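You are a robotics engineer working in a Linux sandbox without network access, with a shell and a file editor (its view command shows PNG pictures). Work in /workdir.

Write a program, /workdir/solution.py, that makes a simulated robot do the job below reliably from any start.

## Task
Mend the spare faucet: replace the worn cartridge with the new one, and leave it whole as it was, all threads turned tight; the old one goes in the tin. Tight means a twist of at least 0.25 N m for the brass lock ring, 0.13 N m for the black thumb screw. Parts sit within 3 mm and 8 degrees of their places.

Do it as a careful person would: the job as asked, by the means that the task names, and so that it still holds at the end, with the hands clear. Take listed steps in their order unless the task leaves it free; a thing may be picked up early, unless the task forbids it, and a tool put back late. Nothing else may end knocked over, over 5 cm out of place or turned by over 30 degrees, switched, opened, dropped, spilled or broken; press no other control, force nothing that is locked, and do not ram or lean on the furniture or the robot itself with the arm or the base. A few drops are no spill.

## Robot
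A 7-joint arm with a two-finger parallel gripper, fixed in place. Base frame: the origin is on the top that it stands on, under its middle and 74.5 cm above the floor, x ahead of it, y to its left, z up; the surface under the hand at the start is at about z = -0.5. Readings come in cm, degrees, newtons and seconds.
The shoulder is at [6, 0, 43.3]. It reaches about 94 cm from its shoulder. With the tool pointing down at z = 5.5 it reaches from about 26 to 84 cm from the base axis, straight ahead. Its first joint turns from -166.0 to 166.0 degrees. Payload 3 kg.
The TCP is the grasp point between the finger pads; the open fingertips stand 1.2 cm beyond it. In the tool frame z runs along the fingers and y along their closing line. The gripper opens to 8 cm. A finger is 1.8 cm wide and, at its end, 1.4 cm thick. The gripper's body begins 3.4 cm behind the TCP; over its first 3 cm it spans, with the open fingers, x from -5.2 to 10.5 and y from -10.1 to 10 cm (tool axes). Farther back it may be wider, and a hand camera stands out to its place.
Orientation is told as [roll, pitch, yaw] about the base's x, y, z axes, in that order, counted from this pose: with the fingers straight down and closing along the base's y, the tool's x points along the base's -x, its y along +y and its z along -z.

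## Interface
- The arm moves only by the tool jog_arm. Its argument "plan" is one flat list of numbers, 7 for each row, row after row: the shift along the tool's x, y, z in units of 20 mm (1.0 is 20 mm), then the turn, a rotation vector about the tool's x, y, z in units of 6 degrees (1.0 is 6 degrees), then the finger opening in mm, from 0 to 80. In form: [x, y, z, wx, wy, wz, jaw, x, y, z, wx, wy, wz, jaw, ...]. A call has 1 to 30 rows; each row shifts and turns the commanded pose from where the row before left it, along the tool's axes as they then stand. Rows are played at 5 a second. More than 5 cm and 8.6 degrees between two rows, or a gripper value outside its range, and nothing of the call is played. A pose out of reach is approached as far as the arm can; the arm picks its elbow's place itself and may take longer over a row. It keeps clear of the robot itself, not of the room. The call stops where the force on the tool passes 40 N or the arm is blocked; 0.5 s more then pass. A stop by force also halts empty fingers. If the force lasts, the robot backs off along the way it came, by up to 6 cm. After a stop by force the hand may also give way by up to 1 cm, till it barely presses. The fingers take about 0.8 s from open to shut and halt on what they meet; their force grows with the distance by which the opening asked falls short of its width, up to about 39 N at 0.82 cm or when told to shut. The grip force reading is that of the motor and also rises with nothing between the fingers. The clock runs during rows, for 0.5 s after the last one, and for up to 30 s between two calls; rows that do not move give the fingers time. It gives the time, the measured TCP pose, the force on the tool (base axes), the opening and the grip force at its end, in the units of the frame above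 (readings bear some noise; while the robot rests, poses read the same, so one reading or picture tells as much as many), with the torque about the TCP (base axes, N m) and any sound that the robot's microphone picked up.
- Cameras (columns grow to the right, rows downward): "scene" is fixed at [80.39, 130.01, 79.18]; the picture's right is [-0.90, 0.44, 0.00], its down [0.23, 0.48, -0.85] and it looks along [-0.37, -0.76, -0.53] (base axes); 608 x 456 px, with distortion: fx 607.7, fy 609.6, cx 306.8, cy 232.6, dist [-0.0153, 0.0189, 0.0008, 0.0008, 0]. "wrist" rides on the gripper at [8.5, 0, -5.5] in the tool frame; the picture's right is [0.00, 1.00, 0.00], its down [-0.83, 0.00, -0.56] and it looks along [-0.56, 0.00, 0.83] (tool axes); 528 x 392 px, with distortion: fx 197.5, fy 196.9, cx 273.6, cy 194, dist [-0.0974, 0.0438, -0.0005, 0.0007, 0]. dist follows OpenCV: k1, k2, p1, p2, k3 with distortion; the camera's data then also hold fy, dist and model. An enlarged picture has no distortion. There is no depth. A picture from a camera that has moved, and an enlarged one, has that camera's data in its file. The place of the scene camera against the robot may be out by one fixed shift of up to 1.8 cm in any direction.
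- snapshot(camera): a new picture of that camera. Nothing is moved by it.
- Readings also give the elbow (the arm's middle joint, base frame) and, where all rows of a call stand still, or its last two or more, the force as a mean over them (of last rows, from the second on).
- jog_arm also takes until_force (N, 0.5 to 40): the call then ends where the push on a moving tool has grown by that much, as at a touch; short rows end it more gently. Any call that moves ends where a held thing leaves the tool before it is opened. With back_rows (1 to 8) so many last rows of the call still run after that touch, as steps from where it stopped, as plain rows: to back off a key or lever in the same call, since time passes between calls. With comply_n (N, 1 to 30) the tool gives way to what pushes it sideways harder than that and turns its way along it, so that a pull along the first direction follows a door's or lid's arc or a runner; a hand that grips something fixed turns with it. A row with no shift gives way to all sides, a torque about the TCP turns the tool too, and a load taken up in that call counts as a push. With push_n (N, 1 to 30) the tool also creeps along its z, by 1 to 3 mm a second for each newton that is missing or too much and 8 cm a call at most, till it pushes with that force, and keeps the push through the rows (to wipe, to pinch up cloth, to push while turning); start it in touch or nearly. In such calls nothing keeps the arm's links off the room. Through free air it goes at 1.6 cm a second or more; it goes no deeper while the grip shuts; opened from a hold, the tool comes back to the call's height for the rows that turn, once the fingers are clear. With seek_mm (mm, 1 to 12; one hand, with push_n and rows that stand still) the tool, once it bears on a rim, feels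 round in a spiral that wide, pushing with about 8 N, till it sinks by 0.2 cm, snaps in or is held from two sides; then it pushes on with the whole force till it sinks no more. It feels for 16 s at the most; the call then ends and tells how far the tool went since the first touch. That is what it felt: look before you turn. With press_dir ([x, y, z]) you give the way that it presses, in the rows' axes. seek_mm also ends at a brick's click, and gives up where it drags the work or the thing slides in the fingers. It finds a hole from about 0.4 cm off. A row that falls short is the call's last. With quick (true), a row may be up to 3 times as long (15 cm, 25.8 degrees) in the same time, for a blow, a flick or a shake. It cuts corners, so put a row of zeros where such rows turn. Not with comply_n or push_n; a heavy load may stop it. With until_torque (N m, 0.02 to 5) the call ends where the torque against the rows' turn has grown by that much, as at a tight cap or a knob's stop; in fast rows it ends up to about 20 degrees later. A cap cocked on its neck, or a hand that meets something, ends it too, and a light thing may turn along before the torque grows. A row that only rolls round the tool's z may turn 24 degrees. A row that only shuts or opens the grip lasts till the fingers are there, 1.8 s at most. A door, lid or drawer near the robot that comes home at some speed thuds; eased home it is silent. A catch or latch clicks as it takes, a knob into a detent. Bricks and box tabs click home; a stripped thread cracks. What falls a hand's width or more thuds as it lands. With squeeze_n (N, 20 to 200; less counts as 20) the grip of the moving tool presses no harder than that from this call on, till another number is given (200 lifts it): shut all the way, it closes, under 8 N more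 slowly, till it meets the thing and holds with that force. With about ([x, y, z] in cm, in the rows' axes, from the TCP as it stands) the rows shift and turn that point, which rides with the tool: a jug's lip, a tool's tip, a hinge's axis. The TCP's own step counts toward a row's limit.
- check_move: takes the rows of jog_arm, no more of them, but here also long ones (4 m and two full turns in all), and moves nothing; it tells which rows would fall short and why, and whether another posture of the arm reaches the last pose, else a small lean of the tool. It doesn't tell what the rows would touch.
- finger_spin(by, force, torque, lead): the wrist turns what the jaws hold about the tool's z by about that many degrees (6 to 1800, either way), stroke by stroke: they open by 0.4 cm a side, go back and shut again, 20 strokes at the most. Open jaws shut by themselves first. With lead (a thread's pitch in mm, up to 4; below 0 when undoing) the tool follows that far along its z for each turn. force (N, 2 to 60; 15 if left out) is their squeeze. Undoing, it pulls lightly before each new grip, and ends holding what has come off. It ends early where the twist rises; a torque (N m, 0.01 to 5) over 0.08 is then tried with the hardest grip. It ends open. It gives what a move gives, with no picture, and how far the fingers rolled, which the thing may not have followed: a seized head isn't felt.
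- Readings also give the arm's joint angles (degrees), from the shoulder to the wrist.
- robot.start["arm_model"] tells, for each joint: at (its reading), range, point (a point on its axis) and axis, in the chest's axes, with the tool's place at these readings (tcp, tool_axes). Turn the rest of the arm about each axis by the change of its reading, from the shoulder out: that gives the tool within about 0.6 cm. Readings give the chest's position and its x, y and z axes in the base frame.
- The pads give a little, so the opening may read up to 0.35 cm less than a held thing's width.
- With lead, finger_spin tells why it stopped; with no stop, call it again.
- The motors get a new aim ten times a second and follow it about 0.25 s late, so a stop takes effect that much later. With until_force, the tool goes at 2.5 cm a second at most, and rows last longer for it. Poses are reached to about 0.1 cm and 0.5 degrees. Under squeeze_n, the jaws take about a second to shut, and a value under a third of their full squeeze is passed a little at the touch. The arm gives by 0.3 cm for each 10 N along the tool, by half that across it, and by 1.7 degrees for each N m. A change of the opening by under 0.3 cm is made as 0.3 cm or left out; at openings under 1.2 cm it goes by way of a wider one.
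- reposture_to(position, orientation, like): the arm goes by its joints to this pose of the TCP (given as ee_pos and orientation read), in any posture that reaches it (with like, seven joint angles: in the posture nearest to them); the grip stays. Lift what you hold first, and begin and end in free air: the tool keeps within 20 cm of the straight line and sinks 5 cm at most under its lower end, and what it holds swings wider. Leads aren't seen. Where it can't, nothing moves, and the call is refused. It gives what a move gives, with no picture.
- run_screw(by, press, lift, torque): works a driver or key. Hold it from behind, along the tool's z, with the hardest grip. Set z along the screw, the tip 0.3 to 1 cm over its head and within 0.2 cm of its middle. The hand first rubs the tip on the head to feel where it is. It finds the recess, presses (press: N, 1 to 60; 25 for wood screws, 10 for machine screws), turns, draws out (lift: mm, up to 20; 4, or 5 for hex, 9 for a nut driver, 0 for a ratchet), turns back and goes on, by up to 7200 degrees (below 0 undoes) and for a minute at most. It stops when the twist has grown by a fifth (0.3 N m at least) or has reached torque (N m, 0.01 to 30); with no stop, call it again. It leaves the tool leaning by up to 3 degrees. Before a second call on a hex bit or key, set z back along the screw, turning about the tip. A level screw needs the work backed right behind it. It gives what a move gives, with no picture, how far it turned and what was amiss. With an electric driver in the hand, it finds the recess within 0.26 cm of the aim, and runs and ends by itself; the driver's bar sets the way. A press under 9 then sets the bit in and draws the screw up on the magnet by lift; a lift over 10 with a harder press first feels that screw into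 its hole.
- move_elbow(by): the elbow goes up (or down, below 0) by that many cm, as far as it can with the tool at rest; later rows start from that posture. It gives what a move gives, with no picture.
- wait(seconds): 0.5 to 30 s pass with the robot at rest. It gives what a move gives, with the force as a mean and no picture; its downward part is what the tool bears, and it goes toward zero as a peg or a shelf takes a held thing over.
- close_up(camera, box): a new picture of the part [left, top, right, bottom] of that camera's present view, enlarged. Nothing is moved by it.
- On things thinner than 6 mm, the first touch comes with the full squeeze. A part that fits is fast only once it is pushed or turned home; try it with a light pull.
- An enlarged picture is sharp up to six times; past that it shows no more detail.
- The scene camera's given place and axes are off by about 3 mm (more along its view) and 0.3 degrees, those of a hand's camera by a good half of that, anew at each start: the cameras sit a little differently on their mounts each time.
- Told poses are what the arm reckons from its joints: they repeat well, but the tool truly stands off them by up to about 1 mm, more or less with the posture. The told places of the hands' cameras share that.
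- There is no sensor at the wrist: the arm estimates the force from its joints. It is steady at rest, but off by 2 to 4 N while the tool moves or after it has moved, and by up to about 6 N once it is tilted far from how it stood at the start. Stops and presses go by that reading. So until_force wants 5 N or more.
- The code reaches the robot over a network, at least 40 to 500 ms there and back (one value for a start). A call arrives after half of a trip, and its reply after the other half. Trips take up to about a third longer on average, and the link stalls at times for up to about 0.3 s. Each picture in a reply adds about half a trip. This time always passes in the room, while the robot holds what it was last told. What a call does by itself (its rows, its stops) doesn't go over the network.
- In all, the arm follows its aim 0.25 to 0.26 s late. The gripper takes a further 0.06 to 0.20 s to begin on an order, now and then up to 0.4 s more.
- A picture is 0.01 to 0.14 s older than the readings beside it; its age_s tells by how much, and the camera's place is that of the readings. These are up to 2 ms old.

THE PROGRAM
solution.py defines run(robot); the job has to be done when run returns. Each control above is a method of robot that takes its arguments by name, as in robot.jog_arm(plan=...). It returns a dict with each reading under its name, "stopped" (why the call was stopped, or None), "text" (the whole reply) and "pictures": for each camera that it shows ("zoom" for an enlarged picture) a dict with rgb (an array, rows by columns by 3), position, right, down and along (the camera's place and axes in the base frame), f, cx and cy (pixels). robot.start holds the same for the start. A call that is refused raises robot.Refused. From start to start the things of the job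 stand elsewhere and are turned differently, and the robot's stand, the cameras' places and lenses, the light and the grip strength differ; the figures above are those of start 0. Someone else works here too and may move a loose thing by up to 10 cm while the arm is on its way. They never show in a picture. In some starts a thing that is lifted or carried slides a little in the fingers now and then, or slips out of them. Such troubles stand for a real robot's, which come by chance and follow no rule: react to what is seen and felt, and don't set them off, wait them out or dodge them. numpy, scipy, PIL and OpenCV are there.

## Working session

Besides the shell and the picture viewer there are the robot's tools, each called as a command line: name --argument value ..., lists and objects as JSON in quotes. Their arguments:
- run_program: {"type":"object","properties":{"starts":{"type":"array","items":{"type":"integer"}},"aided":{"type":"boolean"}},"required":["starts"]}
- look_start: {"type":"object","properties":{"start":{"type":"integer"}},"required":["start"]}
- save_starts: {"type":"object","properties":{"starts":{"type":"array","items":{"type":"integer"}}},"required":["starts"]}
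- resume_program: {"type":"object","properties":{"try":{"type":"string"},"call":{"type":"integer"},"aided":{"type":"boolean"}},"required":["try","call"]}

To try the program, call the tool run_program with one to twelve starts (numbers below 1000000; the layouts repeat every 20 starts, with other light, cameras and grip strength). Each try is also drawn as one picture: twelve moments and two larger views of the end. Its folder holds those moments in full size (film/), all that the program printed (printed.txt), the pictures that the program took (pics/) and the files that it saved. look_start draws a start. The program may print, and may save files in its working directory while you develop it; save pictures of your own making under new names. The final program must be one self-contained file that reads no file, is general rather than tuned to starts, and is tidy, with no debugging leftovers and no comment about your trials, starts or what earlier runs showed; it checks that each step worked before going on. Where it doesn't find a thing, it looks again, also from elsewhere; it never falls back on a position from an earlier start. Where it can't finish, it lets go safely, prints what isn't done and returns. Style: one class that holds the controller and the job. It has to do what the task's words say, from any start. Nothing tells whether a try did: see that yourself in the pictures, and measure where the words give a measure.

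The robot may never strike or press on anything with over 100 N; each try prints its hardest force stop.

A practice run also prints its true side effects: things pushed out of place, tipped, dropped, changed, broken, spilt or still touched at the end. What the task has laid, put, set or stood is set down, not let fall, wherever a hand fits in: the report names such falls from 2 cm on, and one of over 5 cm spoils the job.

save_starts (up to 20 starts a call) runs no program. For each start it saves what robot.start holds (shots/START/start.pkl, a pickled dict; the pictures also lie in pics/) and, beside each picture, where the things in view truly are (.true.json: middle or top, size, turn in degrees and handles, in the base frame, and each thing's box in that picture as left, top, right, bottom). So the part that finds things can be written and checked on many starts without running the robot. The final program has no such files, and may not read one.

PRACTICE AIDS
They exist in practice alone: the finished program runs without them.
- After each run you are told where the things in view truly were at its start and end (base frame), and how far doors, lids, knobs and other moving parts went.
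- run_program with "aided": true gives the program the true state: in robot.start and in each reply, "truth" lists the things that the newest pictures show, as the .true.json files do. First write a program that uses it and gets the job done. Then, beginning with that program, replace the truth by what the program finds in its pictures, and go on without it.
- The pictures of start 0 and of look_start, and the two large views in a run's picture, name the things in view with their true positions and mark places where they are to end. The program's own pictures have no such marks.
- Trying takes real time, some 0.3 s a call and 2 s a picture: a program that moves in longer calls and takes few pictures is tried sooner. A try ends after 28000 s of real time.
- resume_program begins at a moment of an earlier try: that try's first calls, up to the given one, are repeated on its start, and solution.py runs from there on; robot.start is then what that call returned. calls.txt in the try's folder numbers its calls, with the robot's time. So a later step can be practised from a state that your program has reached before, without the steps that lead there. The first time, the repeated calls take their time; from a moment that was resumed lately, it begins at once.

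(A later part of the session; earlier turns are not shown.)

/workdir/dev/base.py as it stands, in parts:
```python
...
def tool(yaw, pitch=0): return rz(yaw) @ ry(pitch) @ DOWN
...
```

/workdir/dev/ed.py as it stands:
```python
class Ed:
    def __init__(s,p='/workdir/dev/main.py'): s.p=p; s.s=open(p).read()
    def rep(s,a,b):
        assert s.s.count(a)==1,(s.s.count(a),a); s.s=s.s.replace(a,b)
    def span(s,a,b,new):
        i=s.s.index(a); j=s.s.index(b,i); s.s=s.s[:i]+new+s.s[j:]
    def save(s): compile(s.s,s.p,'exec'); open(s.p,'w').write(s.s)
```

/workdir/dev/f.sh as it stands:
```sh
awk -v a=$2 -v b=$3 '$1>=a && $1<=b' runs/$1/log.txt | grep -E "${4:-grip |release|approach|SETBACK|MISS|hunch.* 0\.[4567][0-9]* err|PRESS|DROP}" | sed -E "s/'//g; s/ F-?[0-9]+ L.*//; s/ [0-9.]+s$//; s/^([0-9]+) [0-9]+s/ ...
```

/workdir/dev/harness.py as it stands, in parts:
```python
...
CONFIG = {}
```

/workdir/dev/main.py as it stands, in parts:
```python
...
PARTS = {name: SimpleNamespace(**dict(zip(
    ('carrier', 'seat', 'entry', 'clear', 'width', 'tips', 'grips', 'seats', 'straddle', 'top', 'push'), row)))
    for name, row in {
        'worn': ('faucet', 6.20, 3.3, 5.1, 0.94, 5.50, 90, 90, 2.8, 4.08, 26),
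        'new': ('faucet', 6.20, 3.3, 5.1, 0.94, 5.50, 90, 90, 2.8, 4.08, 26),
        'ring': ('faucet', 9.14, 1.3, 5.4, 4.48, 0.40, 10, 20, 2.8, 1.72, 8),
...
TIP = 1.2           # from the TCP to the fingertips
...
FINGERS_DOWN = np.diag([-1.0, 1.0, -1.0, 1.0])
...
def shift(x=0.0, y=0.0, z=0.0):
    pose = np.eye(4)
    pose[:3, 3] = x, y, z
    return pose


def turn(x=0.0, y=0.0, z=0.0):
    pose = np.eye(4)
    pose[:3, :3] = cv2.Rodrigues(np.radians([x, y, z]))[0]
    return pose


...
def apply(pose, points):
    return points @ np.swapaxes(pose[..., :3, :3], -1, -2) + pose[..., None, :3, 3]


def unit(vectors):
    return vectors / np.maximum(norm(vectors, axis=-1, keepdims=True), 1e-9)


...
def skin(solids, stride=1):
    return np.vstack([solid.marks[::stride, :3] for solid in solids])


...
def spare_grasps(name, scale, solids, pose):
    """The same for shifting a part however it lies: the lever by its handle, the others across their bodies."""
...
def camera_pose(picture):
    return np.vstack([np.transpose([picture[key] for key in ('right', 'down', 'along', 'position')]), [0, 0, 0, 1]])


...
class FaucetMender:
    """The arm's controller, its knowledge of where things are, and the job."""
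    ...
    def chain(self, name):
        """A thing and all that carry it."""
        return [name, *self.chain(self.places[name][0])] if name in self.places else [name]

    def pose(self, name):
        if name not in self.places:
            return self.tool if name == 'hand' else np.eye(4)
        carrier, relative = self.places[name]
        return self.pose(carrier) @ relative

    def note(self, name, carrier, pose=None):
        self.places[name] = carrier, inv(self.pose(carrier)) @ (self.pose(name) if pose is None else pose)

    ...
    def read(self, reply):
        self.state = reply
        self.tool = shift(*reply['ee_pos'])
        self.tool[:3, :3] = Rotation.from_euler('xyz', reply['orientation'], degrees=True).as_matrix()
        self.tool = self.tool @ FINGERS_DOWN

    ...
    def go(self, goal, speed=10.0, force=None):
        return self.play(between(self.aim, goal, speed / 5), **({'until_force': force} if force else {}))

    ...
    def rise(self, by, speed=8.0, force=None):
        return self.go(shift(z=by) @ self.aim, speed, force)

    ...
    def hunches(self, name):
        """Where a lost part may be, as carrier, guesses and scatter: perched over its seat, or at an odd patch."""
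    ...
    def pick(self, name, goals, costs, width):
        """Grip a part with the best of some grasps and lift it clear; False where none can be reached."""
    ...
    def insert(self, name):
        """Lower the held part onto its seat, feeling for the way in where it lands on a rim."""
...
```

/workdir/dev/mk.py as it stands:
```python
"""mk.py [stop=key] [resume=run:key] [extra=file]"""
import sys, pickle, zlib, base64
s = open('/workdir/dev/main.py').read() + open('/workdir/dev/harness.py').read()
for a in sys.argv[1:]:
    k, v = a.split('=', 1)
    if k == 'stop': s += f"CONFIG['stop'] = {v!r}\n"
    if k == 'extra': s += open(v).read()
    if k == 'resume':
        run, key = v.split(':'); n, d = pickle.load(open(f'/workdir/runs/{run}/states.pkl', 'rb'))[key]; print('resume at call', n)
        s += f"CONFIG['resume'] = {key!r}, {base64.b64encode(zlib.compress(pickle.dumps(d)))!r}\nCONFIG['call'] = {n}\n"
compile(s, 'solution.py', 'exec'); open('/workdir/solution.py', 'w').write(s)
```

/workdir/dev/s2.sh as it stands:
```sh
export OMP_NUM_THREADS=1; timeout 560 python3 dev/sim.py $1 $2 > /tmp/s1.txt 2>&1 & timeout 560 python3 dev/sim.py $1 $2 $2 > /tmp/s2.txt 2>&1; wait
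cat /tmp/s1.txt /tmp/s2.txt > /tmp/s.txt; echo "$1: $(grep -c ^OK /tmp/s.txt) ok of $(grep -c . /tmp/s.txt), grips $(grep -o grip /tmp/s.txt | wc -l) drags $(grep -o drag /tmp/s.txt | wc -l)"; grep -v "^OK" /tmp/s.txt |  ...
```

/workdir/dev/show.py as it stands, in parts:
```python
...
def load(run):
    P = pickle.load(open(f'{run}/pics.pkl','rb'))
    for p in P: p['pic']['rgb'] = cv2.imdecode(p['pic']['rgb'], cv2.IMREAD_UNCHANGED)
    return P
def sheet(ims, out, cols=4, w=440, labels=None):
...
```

```bash
cd /workdir && sed -n 566,578p runs/045_start23/calls.txt; python3 -c "
import pickle,numpy as np
np.set_printoptions(suppress=True,precision=2,linewidth=200)
J=pickle.load(open('runs/045_start23/joints.pkl','rb'))
for n,k,q,e,p,o in J:
    if 570<=n<=575 or 620<=n<=624: print(n,k,np.array(p),np.array(o))
S=pickle.load(open('runs/045_start23/states.pkl','rb')); print(S['fit new'][1]['floor'])
"; cat > /tmp/c.py <<'E'
import sys; sys.path.insert(0,'dev')
from show import *
ims=[];lab=[]
for r,n in (('045_start23','new'),('045_start20','worn'),('045_start14','worn')):
    P=load('runs/'+r); I=[i for i,p in enumerate(P) if p['tag'].startswith(n+' room') and 'ids' in p and p['result'][0]>.4]
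    i=I[-2]; ims+= [P[i-1]['pic']['rgb'],P[i+1]['pic']['rgb']]; lab+=[r,r]
sheet(ims,'m1.png',4,400,lab)
E
python3 /tmp/c.py
```

```text
566 987.8 s jog_arm
567 989.1 s jog_arm
568 989.4 s check_move
569 991.8 s jog_arm
570 998.4 s jog_arm
571 1001.5 s jog_arm
572 1005.1 s jog_arm
573 1008.9 s jog_arm
574 1009.8 s jog_arm
575 1009.9 s check_move
576 1013.7 s jog_arm
577 1014.4 s jog_arm
578 1014.5 s close_up
570 jog_arm [31.83 28.02 12.51] [  0.    0.2 152.4]
571 jog_arm [31.83 28.01  6.19] [  0.    0.2 152.4]
572 jog_arm [31.78 28.02  4.66] [  0.    0.2 152.4]
573 jog_arm [34.82 22.8   4.63] [  0.    0.2 152.4]
574 jog_arm [34.85 22.78  7.67] [  0.    0.2 152.4]
620 jog_arm [31.8  28.    6.15] [ -0.1  -0.2 137.2]
621 jog_arm [31.78 28.    4.66] [ -0.1  -0.2 137.2]
622 jog_arm [32.87 22.08  4.66] [ -0.1  -0.2 137.2]
623 jog_arm [32.84 22.09  7.64] [ -0.1  -0.2 137.2]
0.2300000000000001
```

View /workdir/m1.png

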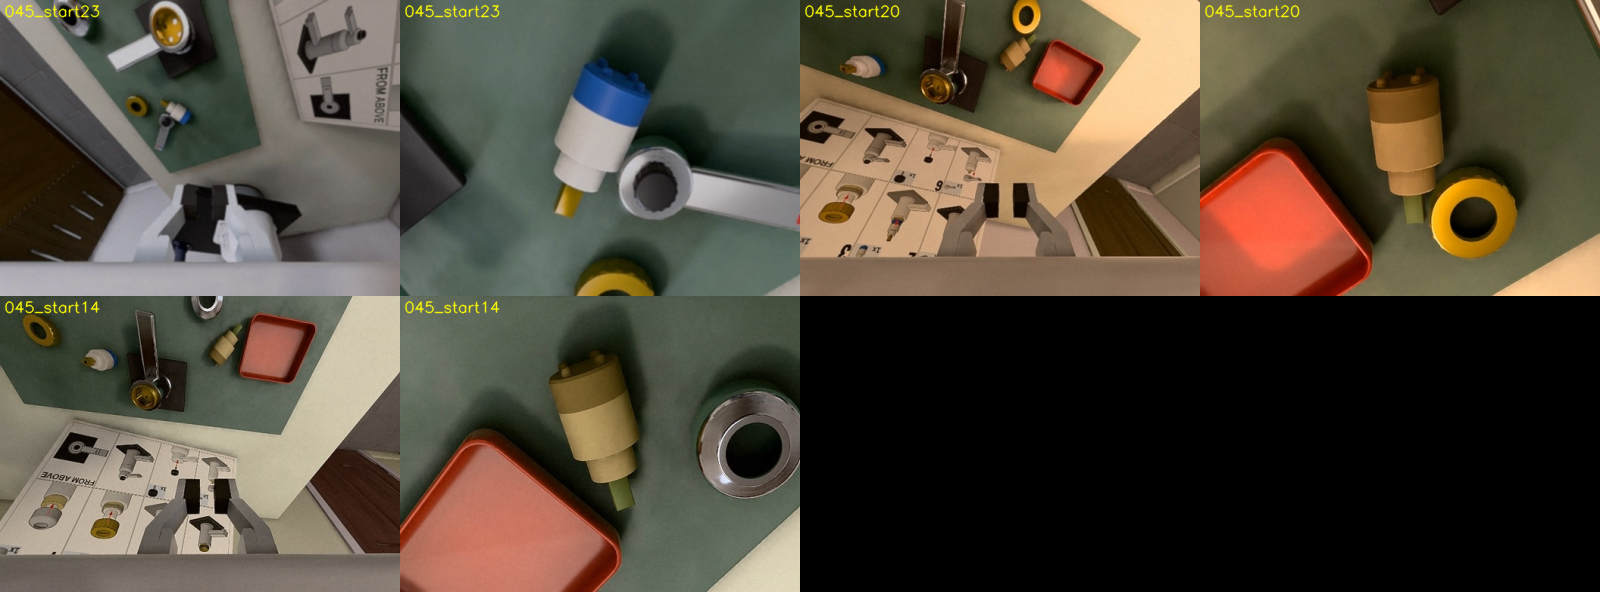

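```bash
cd /workdir && cat > /tmp/c.py <<'E'
import sys; sys.path.insert(0,'dev')
from show import *
from main import *
ims=[];lab=[]
for r,n in (('045_start23','new'),('045_start20','worn'),('044_start14','new'),('044_start8','new')):
    P=load('runs/'+r); best=[]
    for p in P:
        if p['tag'].startswith(n+' room') and 'ids' in p and p['result'][0]>.4:
            for i in p['ids']: best.append((unit((inv(p['result'][1])@camera_pose(P[i]['pic']))[:3,3])[2],i))
    i=min(best)[1]; ims.append(P[i]['pic']['rgb']); lab.append(r)
for r in ('045_start7','045_start8','045_start24','045_start36'):
    P=load('runs/'+r); I=[p for p in P if p['tag'].startswith('faucet') and p['snap']['places']['new'][0]=='hand']
    ims.append(I[0]['pic']['rgb']); lab.append(r)
sheet(ims,'m1.png',4,400,lab)
E
python3 /tmp/c.py
```

```text
(no output)
```

View /workdir/m1.png

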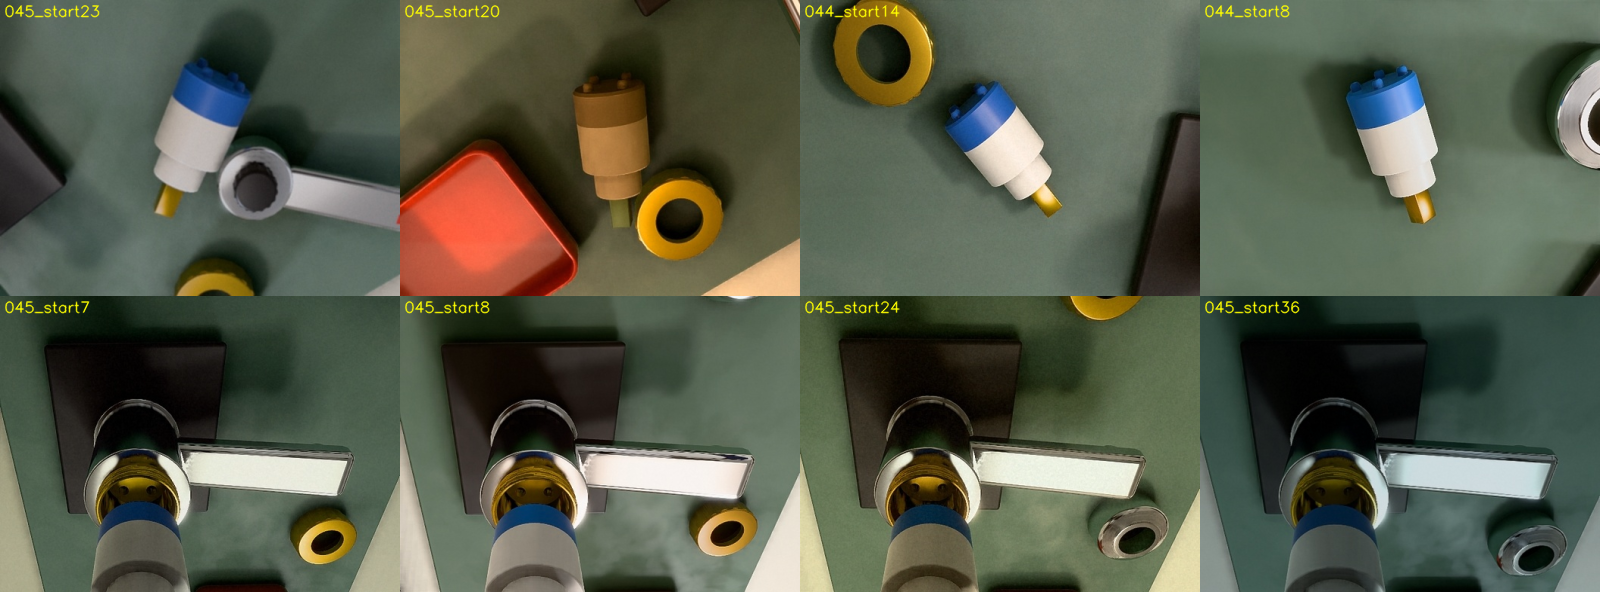

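```bash
cd /workdir && cat > /tmp/e.py <<'E'
import sys; sys.path.insert(0,'/workdir/dev')
from ed import Ed
e=Ed()
e.span("def spare_grasps(","PALM = [",'''def spare_grasps(name, scale, solids, pose):
    """Sets of the same for shifting a part however it lies: the lever by its handle, the others across their axes."""
    if name == 'lever':
        roll, width = (90, 0.39) if abs(pose[2, 1]) > 0.7 else (0, 2.0)
        holds, yaws = [(shift(7 * scale, 0, 2.25 * scale) @ turn(x=roll), width)], (0, 180)
    else:
        holds, yaws = [(shift(z=height * scale), width) for height, width in GIRTHS[name]], range(0, 360, 15)
    ground, tips = apply(pose, skin(solids))[:, 2].min() + 0.15, np.array([[-0.9, 0, TIP], [0.9, 0, TIP]])
    for hold, width in holds:
        goals, costs = [], []
        for yaw, lean in product(yaws, range(0, 360, 5)):
            goal = hold @ turn(z=yaw) @ turn(y=lean) @ shift(z=TIP / 2) @ FINGERS_DOWN
            goals.append(shift(*pose[2, :3] * max(ground - apply(pose @ goal, tips)[:, 2].min(), 0)) @ goal)
            costs.append(50 * goal[2, 2] + (25 * goal[0, 2] if name == 'lever' else -15 * goal[2, 0]))
        yield goals, costs, width * scale


''')
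e.rep("""# Per thread:""","""# Per round part: the heights at which it can be gripped from any side, best first, with its widths there.
GIRTHS = {'worn': [(5.3, 2.3), (3.0, 3.3), (1.3, 3.3)], 'ring': [(0.55, 4.48)], 'screw': [(1.8, 1.99)],
          'new': [(5.3, 2.3), (3.0, 3.3), (1.3, 3.3)], 'dome': [(1.0, 5.11)]}

# Per thread:""")
e.rep("""            if from_top or self.pick(name, *spare_grasps(name, self.scale, self.solids[name], self.pose(name))):
""","""            spares = spare_grasps(name, self.scale, self.solids[name], self.pose(name))
            if from_top or any(self.pick(name, *grasps) for grasps in spares):
""")
e.rep("""        self.go(way @ self.aim, 2.0, 15)
""","""        self.rise(-0.2)
        self.go(way @ self.aim, 2.0, 15)
""")
e.save()
E
python3 /tmp/e.py; cp dev/main.py solution.py; cat >> solution.py <<'E'
def run(robot):
    j=FaucetMender.__new__(FaucetMender); j.robot=robot; j.places={}; j.read(robot.wait(seconds=0.5)); j.aim=j.tool; j.opening=1.0
    def p(t): print(t,j.tool[:3,3].round(2),j.state['contact_force'],[(t['centre'],t['yaw']) for t in robot.snapshot(camera='wrist')['truth'] if t['name'].startswith('new')])
    p('start'); j.rise(-2.5,0.8,7); p('touch'); j.rise(-0.2); p('press')
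    for i in range(3): j.go(shift(1,-1.73)@j.aim,2,15); p('drag')
    j.rise(3); p('up')
E
```

```text
(no output)
```

resume_program --try "045_start23" --call 571 --aided true

```text
start 23: the program ran to its end; ended at 1013 s after 14 calls; force stops 0; side effects: none; picture: runs/046_start23/film.png
truly, at the start (base frame, cm): new cartridge middle [25.8, 16.5, 3.7], turned -78.0 degrees; tap lever middle [43.5, 32.7, 13.3], turned -141.0 degrees; chrome dome middle [45.5, 30.2, 10.4], turned -141.0 degrees; black thumb screw middle [45.5, 30.2, 13.8], turned -36.0 degrees; scrap top [55.4, 50.1, 0.7], turned -141.0 degrees; spare faucet middle [43.6, 32.6, 5.2], turned -141.0 degrees; tap parts board middle [42.2, 34.3, -0.2], turned -141.0 degrees; tin middle [55.4, 50.1, 1.6], turned -141.0 degrees
truly, at the end (base frame, cm): new cartridge middle [33.2, 26.9, 1.8], turned 156.0 degrees; tap lever middle [25.5, 30.2, 1.6], turned -96.0 degrees; brass lock ring middle [30.2, 36.9, 1.1], turned 78.0 degrees; chrome dome middle [42.8, 46.9, 1.6], turned 178.0 degrees; black thumb screw middle [28.8, 29.9, 2.1], turned 157.0 degrees; worn cartridge middle [55.3, 50.0, 4.1], turned -94.0 degrees; scrap top [55.5, 50.1, 0.7], turned -141.0 degrees; spare faucet middle [43.6, 32.6, 5.2], turned -141.0 degrees; tap parts board middle [42.2, 34.3, -0.2], turned -141.0 degrees; tap leaflet middle [58.8, 7.6, 12.7], turned -131.0 degrees; tin middle [55.5, 50.1, 1.6], turned -141.0 degrees
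start [31.82 28.03  6.19] [-0.6, -0.5, 0.6] [([32.0, 28.6, 1.8], 160.0)]
touch [31.82 28.03  4.63] [-2.3, 0.4, 2.0] [([32.0, 28.6, 1.8], 160.0)]
press [31.82 28.03  4.62] [-3.5, -0.8, 8.1] [([32.0, 28.6, 1.8], 160.0)]
drag [32.94 26.41  4.69] [0.0, 3.2, 5.7] [([32.6, 27.6, 1.8], 159.0)]
drag [33.92 24.56  4.55] [-0.3, -0.1, 3.7] [([33.2, 26.9, 1.9], 158.0)]
drag [34.91 22.85  4.37] [-1.8, 1.0, 0.9] [([33.2, 26.9, 1.8], 156.0)]
up [34.9  22.86  7.46] [-1.1, 0.8, -0.4] [([33.2, 26.9, 1.8], 156.0)]
```

```bash
cd /workdir && bash dev/s2.sh new 20; cat > dev/x7.py <<'E'
rng = np.random.default_rng()
CONFIG['drops'] = {'discard worn': rng.uniform(5.6, 6.6), 'fit new': rng.uniform(2.2, 4)}
CONFIG['most'] = 1100
CONFIG['stop'] = 'fit ring'
E
python3 dev/mk.py extra=dev/x7.py
```

```text
new: 40 ok of 40, grips 107 drags 12
```

run_program --starts '[14,20,23,26,27,31,33,35]' --aided true

```text
start 14: the program ran to its end; ended at 922 s after 524 calls; force stops 0; side effects: none; picture: runs/047_start14/film.png
truly, at the start (base frame, cm): new cartridge middle [46.0, 16.6, 3.7], turned -3.0 degrees; tap lever middle [54.0, 21.9, 13.1], turned -145.0 degrees; chrome dome middle [55.9, 19.3, 10.3], turned -145.0 degrees; black thumb screw middle [55.9, 19.3, 13.8], turned 174.0 degrees; scrap top [68.2, 39.0, 0.6], turned -145.0 degrees; spare faucet middle [54.1, 21.8, 5.2], turned -145.0 degrees; tap parts board middle [52.9, 23.5, -0.2], turned -145.0 degrees; tin middle [68.2, 39.0, 1.5], turned -145.0 degrees; tap leaflet middle [69.1, -2.4, 13.7], turned -154.0 degrees
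truly, at the end (base frame, cm): new cartridge middle [55.9, 19.2, 9.8], turned 34.0 degrees; tap lever middle [36.5, 23.2, 1.6], turned 124.0 degrees; brass lock ring middle [36.0, 13.1, 1.1], turned 141.0 degrees; chrome dome middle [54.6, 35.6, 1.6], turned -100.0 degrees; black thumb screw middle [33.8, 21.4, 2.1], turned -131.0 degrees; worn cartridge middle [68.2, 39.0, 4.1], turned 36.0 degrees; scrap top [68.2, 39.0, 0.6], turned -145.0 degrees; spare faucet middle [54.1, 21.7, 5.2], turned -145.0 degrees; tap parts board middle [52.9, 23.5, -0.2], turned -145.0 degrees; tap leaflet middle [69.1, -2.4, 13.7], turned -154.0 degrees; tin middle [68.2, 39.0, 1.5], turned -145.0 degrees

start 20: the program ran to its end; ended at 1048 s after 610 calls; force stops 0; side effects: none; picture: runs/047_start20/film.png
truly, at the start (base frame, cm): new cartridge middle [30.3, 18.6, 4.0], turned -57.0 degrees; tap lever middle [36.9, 33.5, 13.9], turned -138.0 degrees; chrome dome middle [39.1, 31.0, 10.9], turned -138.0 degrees; black thumb screw middle [39.1, 31.0, 14.4], turned -138.0 degrees; scrap top [48.4, 51.6, 0.9], turned -138.0 degrees; tap leaflet middle [51.2, 8.4, 13.4], turned -136.0 degrees; spare faucet middle [37.0, 33.4, 5.5], turned -138.0 degrees
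truly, at the end (base frame, cm): new cartridge middle [39.1, 30.9, 10.4], turned 40.0 degrees; tap lever middle [20.0, 30.6, 1.8], turned -93.0 degrees; brass lock ring middle [54.9, 42.5, 1.3], turned 146.0 degrees; chrome dome middle [38.0, 46.5, 1.9], turned -138.0 degrees; black thumb screw middle [23.4, 30.4, 2.4], turned -88.0 degrees; worn cartridge middle [48.2, 51.5, 4.5], turned -138.0 degrees; scrap top [48.4, 51.6, 0.9], turned -138.0 degrees; spare faucet middle [37.0, 33.3, 5.5], turned -140.0 degrees; tap parts board middle [35.6, 35.0, 0.0], turned -138.0 degrees; tap leaflet middle [51.2, 8.4, 13.4], turned -136.0 degrees; tin middle [48.4, 51.6, 1.8], turned -138.0 degrees

start 23: the program ran to its end; ended at 940 s after 546 calls; force stops 0; side effects: none; picture: runs/047_start23/film.png
truly, at the start (base frame, cm): new cartridge middle [25.8, 16.5, 3.7], turned -78.0 degrees; tap lever middle [43.5, 32.7, 13.3], turned -141.0 degrees; chrome dome middle [45.5, 30.2, 10.4], turned -141.0 degrees; black thumb screw middle [45.5, 30.2, 13.8], turned -36.0 degrees; scrap top [55.4, 50.1, 0.7], turned -141.0 degrees; spare faucet middle [43.6, 32.6, 5.2], turned -141.0 degrees; tap parts board middle [42.2, 34.3, -0.2], turned -141.0 degrees; tin middle [55.4, 50.1, 1.6], turned -141.0 degrees
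truly, at the end (base frame, cm): new cartridge middle [45.6, 30.3, 9.9], turned -51.0 degrees; tap lever middle [25.4, 30.2, 1.6], turned -96.0 degrees; brass lock ring middle [30.2, 36.8, 1.1], turned 74.0 degrees; chrome dome middle [42.8, 47.0, 1.6], turned 175.0 degrees; black thumb screw middle [28.6, 29.8, 2.1], turned 157.0 degrees; worn cartridge middle [55.4, 50.0, 4.1], turned 84.0 degrees; scrap top [55.4, 50.1, 0.7], turned -141.0 degrees; spare faucet middle [43.6, 32.6, 5.2], turned -141.0 degrees; tap parts board middle [42.2, 34.4, -0.2], turned -141.0 degrees; tin middle [55.4, 50.1, 1.6], turned -141.0 degrees; tap leaflet middle [58.8, 7.6, 12.7], turned -131.0 degrees

start 26: the program ran to its end; ended at 701 s after 399 calls; force stops 0; side effects: none; picture: runs/047_start26/film.png
truly, at the start (base frame, cm): new cartridge middle [30.3, 30.7, 3.3], turned 91.0 degrees; tap lever middle [35.4, 40.3, 12.5], turned -125.0 degrees; chrome dome middle [38.0, 38.4, 9.8], turned -125.0 degrees; black thumb screw middle [38.0, 38.4, 13.2], turned 169.0 degrees; scrap top [42.5, 60.8, 0.3], turned -125.0 degrees; spare faucet middle [35.6, 40.2, 4.7], turned -125.0 degrees; tap parts board middle [33.7, 41.5, -0.5], turned -125.0 degrees; tap leaflet middle [57.7, 21.1, 11.8], turned -127.0 degrees; tin middle [42.5, 60.8, 1.2], turned -125.0 degrees
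truly, at the end (base frame, cm): new cartridge middle [38.0, 38.4, 9.3], turned 145.0 degrees; tap lever middle [18.9, 33.6, 1.2], turned -79.0 degrees; brass lock ring middle [22.0, 41.2, 0.8], turned 59.0 degrees; chrome dome middle [31.1, 54.3, 1.3], turned -170.0 degrees; black thumb screw middle [22.0, 34.2, 1.7], turned 137.0 degrees; worn cartridge middle [42.4, 60.8, 3.7], turned -169.0 degrees; scrap top [42.5, 60.8, 0.3], turned -125.0 degrees; spare faucet middle [35.5, 40.1, 4.7], turned -125.0 degrees; tap parts board middle [33.7, 41.5, -0.5], turned -125.0 degrees; tap leaflet middle [57.7, 21.1, 11.8], turned -127.0 degrees; tin middle [42.5, 60.8, 1.2], turned -125.0 degrees

start 27: the program ran to its end; ended at 725 s after 427 calls; force stops 0; side effects: none; picture: runs/047_start27/film.png
truly, at the start (base frame, cm): new cartridge middle [42.2, 12.8, 4.3], turned 106.0 degrees; tap lever middle [50.6, 25.5, 13.9], turned -143.0 degrees; chrome dome middle [52.6, 22.9, 11.1], turned -143.0 degrees; black thumb screw middle [52.6, 22.9, 14.6], turned 8.0 degrees; scrap top [63.1, 42.0, 1.2], turned -143.0 degrees
truly, at the end (base frame, cm): new cartridge middle [52.6, 22.7, 10.5], turned 125.0 degrees; tap lever middle [35.9, 26.0, 2.2], turned 171.0 degrees; brass lock ring middle [50.6, 39.5, 1.6], turned 97.0 degrees; chrome dome middle [26.7, 21.6, 2.2], turned -143.0 degrees; black thumb screw middle [35.4, 22.7, 2.7], turned -112.0 degrees; worn cartridge middle [63.1, 42.0, 4.7], turned -143.0 degrees; scrap top [63.1, 42.0, 1.2], turned -143.0 degrees; spare faucet middle [50.8, 25.3, 5.8], turned -144.0 degrees; tap parts board middle [49.5, 27.1, 0.3], turned -143.0 degrees; tap leaflet middle [67.6, 2.3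, 13.1], turned -155.0 degrees; tin middle [63.1, 42.0, 2.0], turned -143.0 degrees

start 31: the program ran to its end; ended at 1424 s after 781 calls; force stops 0; side effects: none; picture: runs/047_start31/film.png
truly, at the start (base frame, cm): new cartridge middle [43.1, 17.2, 3.7], turned 125.0 degrees; tap lever middle [47.4, 28.9, 13.3], turned -142.0 degrees; chrome dome middle [49.4, 26.3, 10.5], turned -142.0 degrees; black thumb screw middle [49.4, 26.3, 14.0], turned -85.0 degrees; scrap top [59.9, 45.7, 0.5], turned -142.0 degrees; spare faucet middle [47.5, 28.7, 5.2], turned -142.0 degrees; tap parts board middle [46.2, 30.4, -0.3], turned -142.0 degrees; tin middle [59.9, 45.7, 1.4], turned -142.0 degrees
truly, at the end (base frame, cm): new cartridge middle [49.4, 26.2, 9.9], turned 36.0 degrees; tap lever middle [29.2, 25.7, 1.5], turned -97.0 degrees; brass lock ring middle [46.9, 42.1, 1.0], turned -111.0 degrees; chrome dome middle [34.5, 32.1, 1.5], turned 177.0 degrees; black thumb screw middle [32.6, 25.2, 2.0], turned 25.0 degrees; worn cartridge middle [60.1, 46.0, 4.1], turned -5.0 degrees; scrap top [60.1, 45.9, 0.5], turned -141.0 degrees; spare faucet middle [47.5, 28.7, 5.2], turned -143.0 degrees; tap parts board middle [46.2, 30.4, -0.3], turned -142.0 degrees; tin middle [60.1, 45.9, 1.4], turned -141.0 degrees; tap leaflet middle [68.0, 4.6, 12.8], turned -140.0 degrees

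start 33: the program ran to its end; ended at 898 s after 537 calls; force stops 1, the hardest at 40 N; side effects: none; picture: runs/047_start33/film.png
truly, at the start (base frame, cm): new cartridge middle [32.0, 13.5, 3.9], turned -140.0 degrees; tap lever middle [42.6, 27.5, 13.3], turned -142.0 degrees; chrome dome middle [44.6, 24.9, 10.5], turned -142.0 degrees; black thumb screw middle [44.6, 24.9, 14.0], turned -70.0 degrees; scrap top [55.6, 45.1, 0.8], turned -142.0 degrees
truly, at the end (base frame, cm): new cartridge middle [44.6, 24.8, 10.0], turned -53.0 degrees; tap lever middle [22.8, 26.4, 1.7], turned -52.0 degrees; brass lock ring middle [29.3, 21.4, 1.2], turned 110.0 degrees; chrome dome middle [41.8, 41.2, 1.8], turned 173.0 degrees; black thumb screw middle [25.4, 28.4, 2.2], turned -99.0 degrees; worn cartridge middle [55.6, 45.0, 4.3], turned -8.0 degrees; scrap top [55.6, 45.1, 0.8], turned -142.0 degrees; spare faucet middle [42.7, 27.2, 5.3], turned -143.0 degrees; tap parts board middle [41.3, 29.1, -0.1], turned -142.0 degrees; tap leaflet middle [53.3, 1.8, 13.4], turned -137.0 degrees; tin middle [55.6, 45.1, 1.8], turned -142.0 degrees

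start 35: the program ran to its end; ended at 2079 s after 1101 calls; force stops 0; side effects: none; picture: runs/047_start35/film.png
truly, at the start (base frame, cm): new cartridge middle [53.3, 7.5, 4.0], turned 175.0 degrees; tap lever middle [56.4, 21.3, 13.3], turned -148.0 degrees; chrome dome middle [58.1, 18.6, 10.5], turned -148.0 degrees; black thumb screw middle [58.1, 18.6, 13.8], turned -148.0 degrees; scrap top [70.9, 37.4, 1.0], turned -148.0 degrees; tap leaflet middle [68.0, -4.6, 12.9], turned -153.0 degrees; spare faucet middle [56.5, 21.2, 5.4], turned -148.0 degrees; tap parts board middle [55.3, 23.0, 0.2], turned -148.0 degrees
truly, at the end (base frame, cm): new cartridge middle [56.5, 14.7, 5.1], turned 138.0 degrees; tap lever middle [40.6, 19.2, 1.9], turned -147.0 degrees; brass lock ring middle [56.8, 34.6, 1.5], turned -158.0 degrees; chrome dome middle [33.8, 15.0, 2.0], turned -148.0 degrees; black thumb screw middle [42.3, 16.6, 2.4], turned -144.0 degrees; worn cartridge middle [71.3, 37.7, 4.4], turned -103.0 degrees; scrap top [70.9, 37.4, 1.0], turned -148.0 degrees; spare faucet middle [56.4, 21.1, 5.4], turned -148.0 degrees; tap leaflet middle [68.0, -4.6, 12.9], turned -153.0 degrees; tap parts board middle [55.3, 23.0, 0.2], turned -148.0 degrees
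```

```bash
cd /workdir && P="grip |release|SETBACK|DRAG|DROP|NOGRASP|hunch.* 0\.[4567]"; for s in 35; do echo "# $s"; n=$(grep DROP runs/047_start$s/log.txt | tail -1| cut -d' ' -f1); bash dev/f.sh 047_start$s $n 2000 "$P" 90 | sed -E 's/\[-?[0-9.]+, .*\]//' | head -16; done; for r in 047_start33 044_start12 044_start15; do grep -B2 -A2 "STOP.*limit" runs/$r/log.txt | cut -c1-130; done
```

```text
# 35
376 DROP new [-5.15 -0.06 17.68]
376 !! SETBACK a part slipped out of the fingers [fit, insert, reach, approach, approach, 
419 hunch 67 new room 0.129 err [ 0.43 20.16 -1.64] tilt 11.8/0 yaw -4.8
472 hunch 79 new room 0.146 err [ 0.78 20.36 -3.57] tilt 149.9/0 yaw 44.9
500 hunch 85 new room 0.161 err [ 0.59 0.35 -0.15] tilt 0.0/0 yaw -30.0
581 !! SETBACK the new part is nowhere to be seen [fit, recover, find, search] [33.3, -12.
620 hunch 112 new room 0.215 err [-0.05 6.79 0.49] tilt 16.3/0 yaw 19.9
633 hunch 115 new room 0.112 err [ 0.68 19.87 -2.22] tilt 13.7/0 yaw -23.0
685 hunch 127 new room 0.576 err [-0.03 0.07 0.18] tilt 0.0/0 yaw -2.1
722 hunch 136 new room 0.154 err [ 0.64 20.33 -3.18] tilt 148.1/0 yaw -43.3
761 hunch 145 new room 0.128 err [ 0.46 20.28 -2.43] tilt 6.7/0 yaw 25.4
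867 hunch 169 new room 0.116 err [-33.35 12.74 -1.16] tilt 31.7/0 yaw 0.5
867 !! SETBACK the new part is nowhere to be seen [fit, take, find, search] [42.0, -12.9, 
920 hunch 181 new room 0.119 err [ 0.52 20.24 -2.14] tilt 15.1/0 yaw 39.4
973 hunch 193 new room 0.139 err [ 0.46 20.26 -2.22] tilt 9.1/0 yaw 28.8
1026 hunch 205 new room 0.127 err [ 0.42 20.28 -2.14] tilt 7.6/0 yaw 9.0
334 571s approach 760 wrist -10 lean 0 gap [1.48] at [ 1.35 14.01] r 32 0.9s
335 571s see #42 ring hand 0.659 err [-0.05 -0.02 -0.21] tilt 0.1/0 chg [ 0.   -0.02 -0.  ] [ 0. -0.  0.] 0.5s
338 574s STOP stopped in row 7: the force on the tool passed its limit at 40 N (the   0.0 -27.9
338 576s release ring room dz -0.135 [1.5, -0.5, -0.7] tilt 0 F-142 L90/0 N2
342 578s see #43 ring room 0.597 err [-0.07 -0.11 -0.01] tilt 0.0/0  0.5s
927 1757s   steer True h 3.592 off [0.02 0.  ] [1.6, 0.4, 0.1] tilt 1
928 1759s   steer False h 2.732 off [ 0.01 -0.01] [-0.1, -0.3, 2.4] tilt 1
929 1759s STOP stopped in row 24: the force on the tool passed its limit at 40 N (the  -0.15 -18.6
929 1765s release new faucet dz -0.178 [0.4, 0.6, 0.4] tilt 0 F-101 L90/0 N0
936 1772s approach 4 wrist -39 lean 0 gap [1.55] at [-5.16 -0.18] r 46 0.0s
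549 1148s   steer True h 3.545 off [-0.07  0.03] [-0.1, -0.5, 0.3] tilt 1
550 1150s   steer False h 2.785 off [0.01 0.02] [-0.9, -0.5, 3.5] tilt 1
551 1150s STOP stopped in row 24: the force on the tool passed its limit at 40 N (the  -0.08 -4.9
551 1156s release new faucet dz -0.075 [0.9, -1.6, 4.1] tilt 0 F-148 L0/0 N-1
558 1165s approach 4 wrist -33 lean 0 gap [1.61] at [-5.21 -0.19] r 55 0.0s
```

```bash
cd /workdir && cat > /tmp/e.py <<'E'
import sys; sys.path.insert(0,'/workdir/dev')
from ed import Ed
e=Ed()
e.rep('''    def hunches(self, name):
        """Where a lost part may be, as carrier, guesses and scatter: perched over its seat, or at an odd patch."""
        part, solids = PARTS[name], self.solids[name]
''','''    def hunches(self, name, was_loose):
        """Where a part may be, as carrier, guesses and scatter: where it lay, over its seat, or at an odd patch."""
        part, solids = PARTS[name], self.solids[name]
        if was_loose:
            yield 'room', [self.pose(name)], [1.5, 1.5, 0.3, 5, 5, 25]
''')
e.rep('''        self.note(name, 'lost')
        if 'lost' in self.chain('screw'):''','''        was_loose = self.places[name][0] == 'room'
        self.note(name, 'lost')
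        if 'lost' in self.chain('screw'):''')
e.rep("self.hunches(name):","self.hunches(name, was_loose):")
e.save()
E
python3 /tmp/e.py; python3 dev/mk.py
```

```text
(no output)
```

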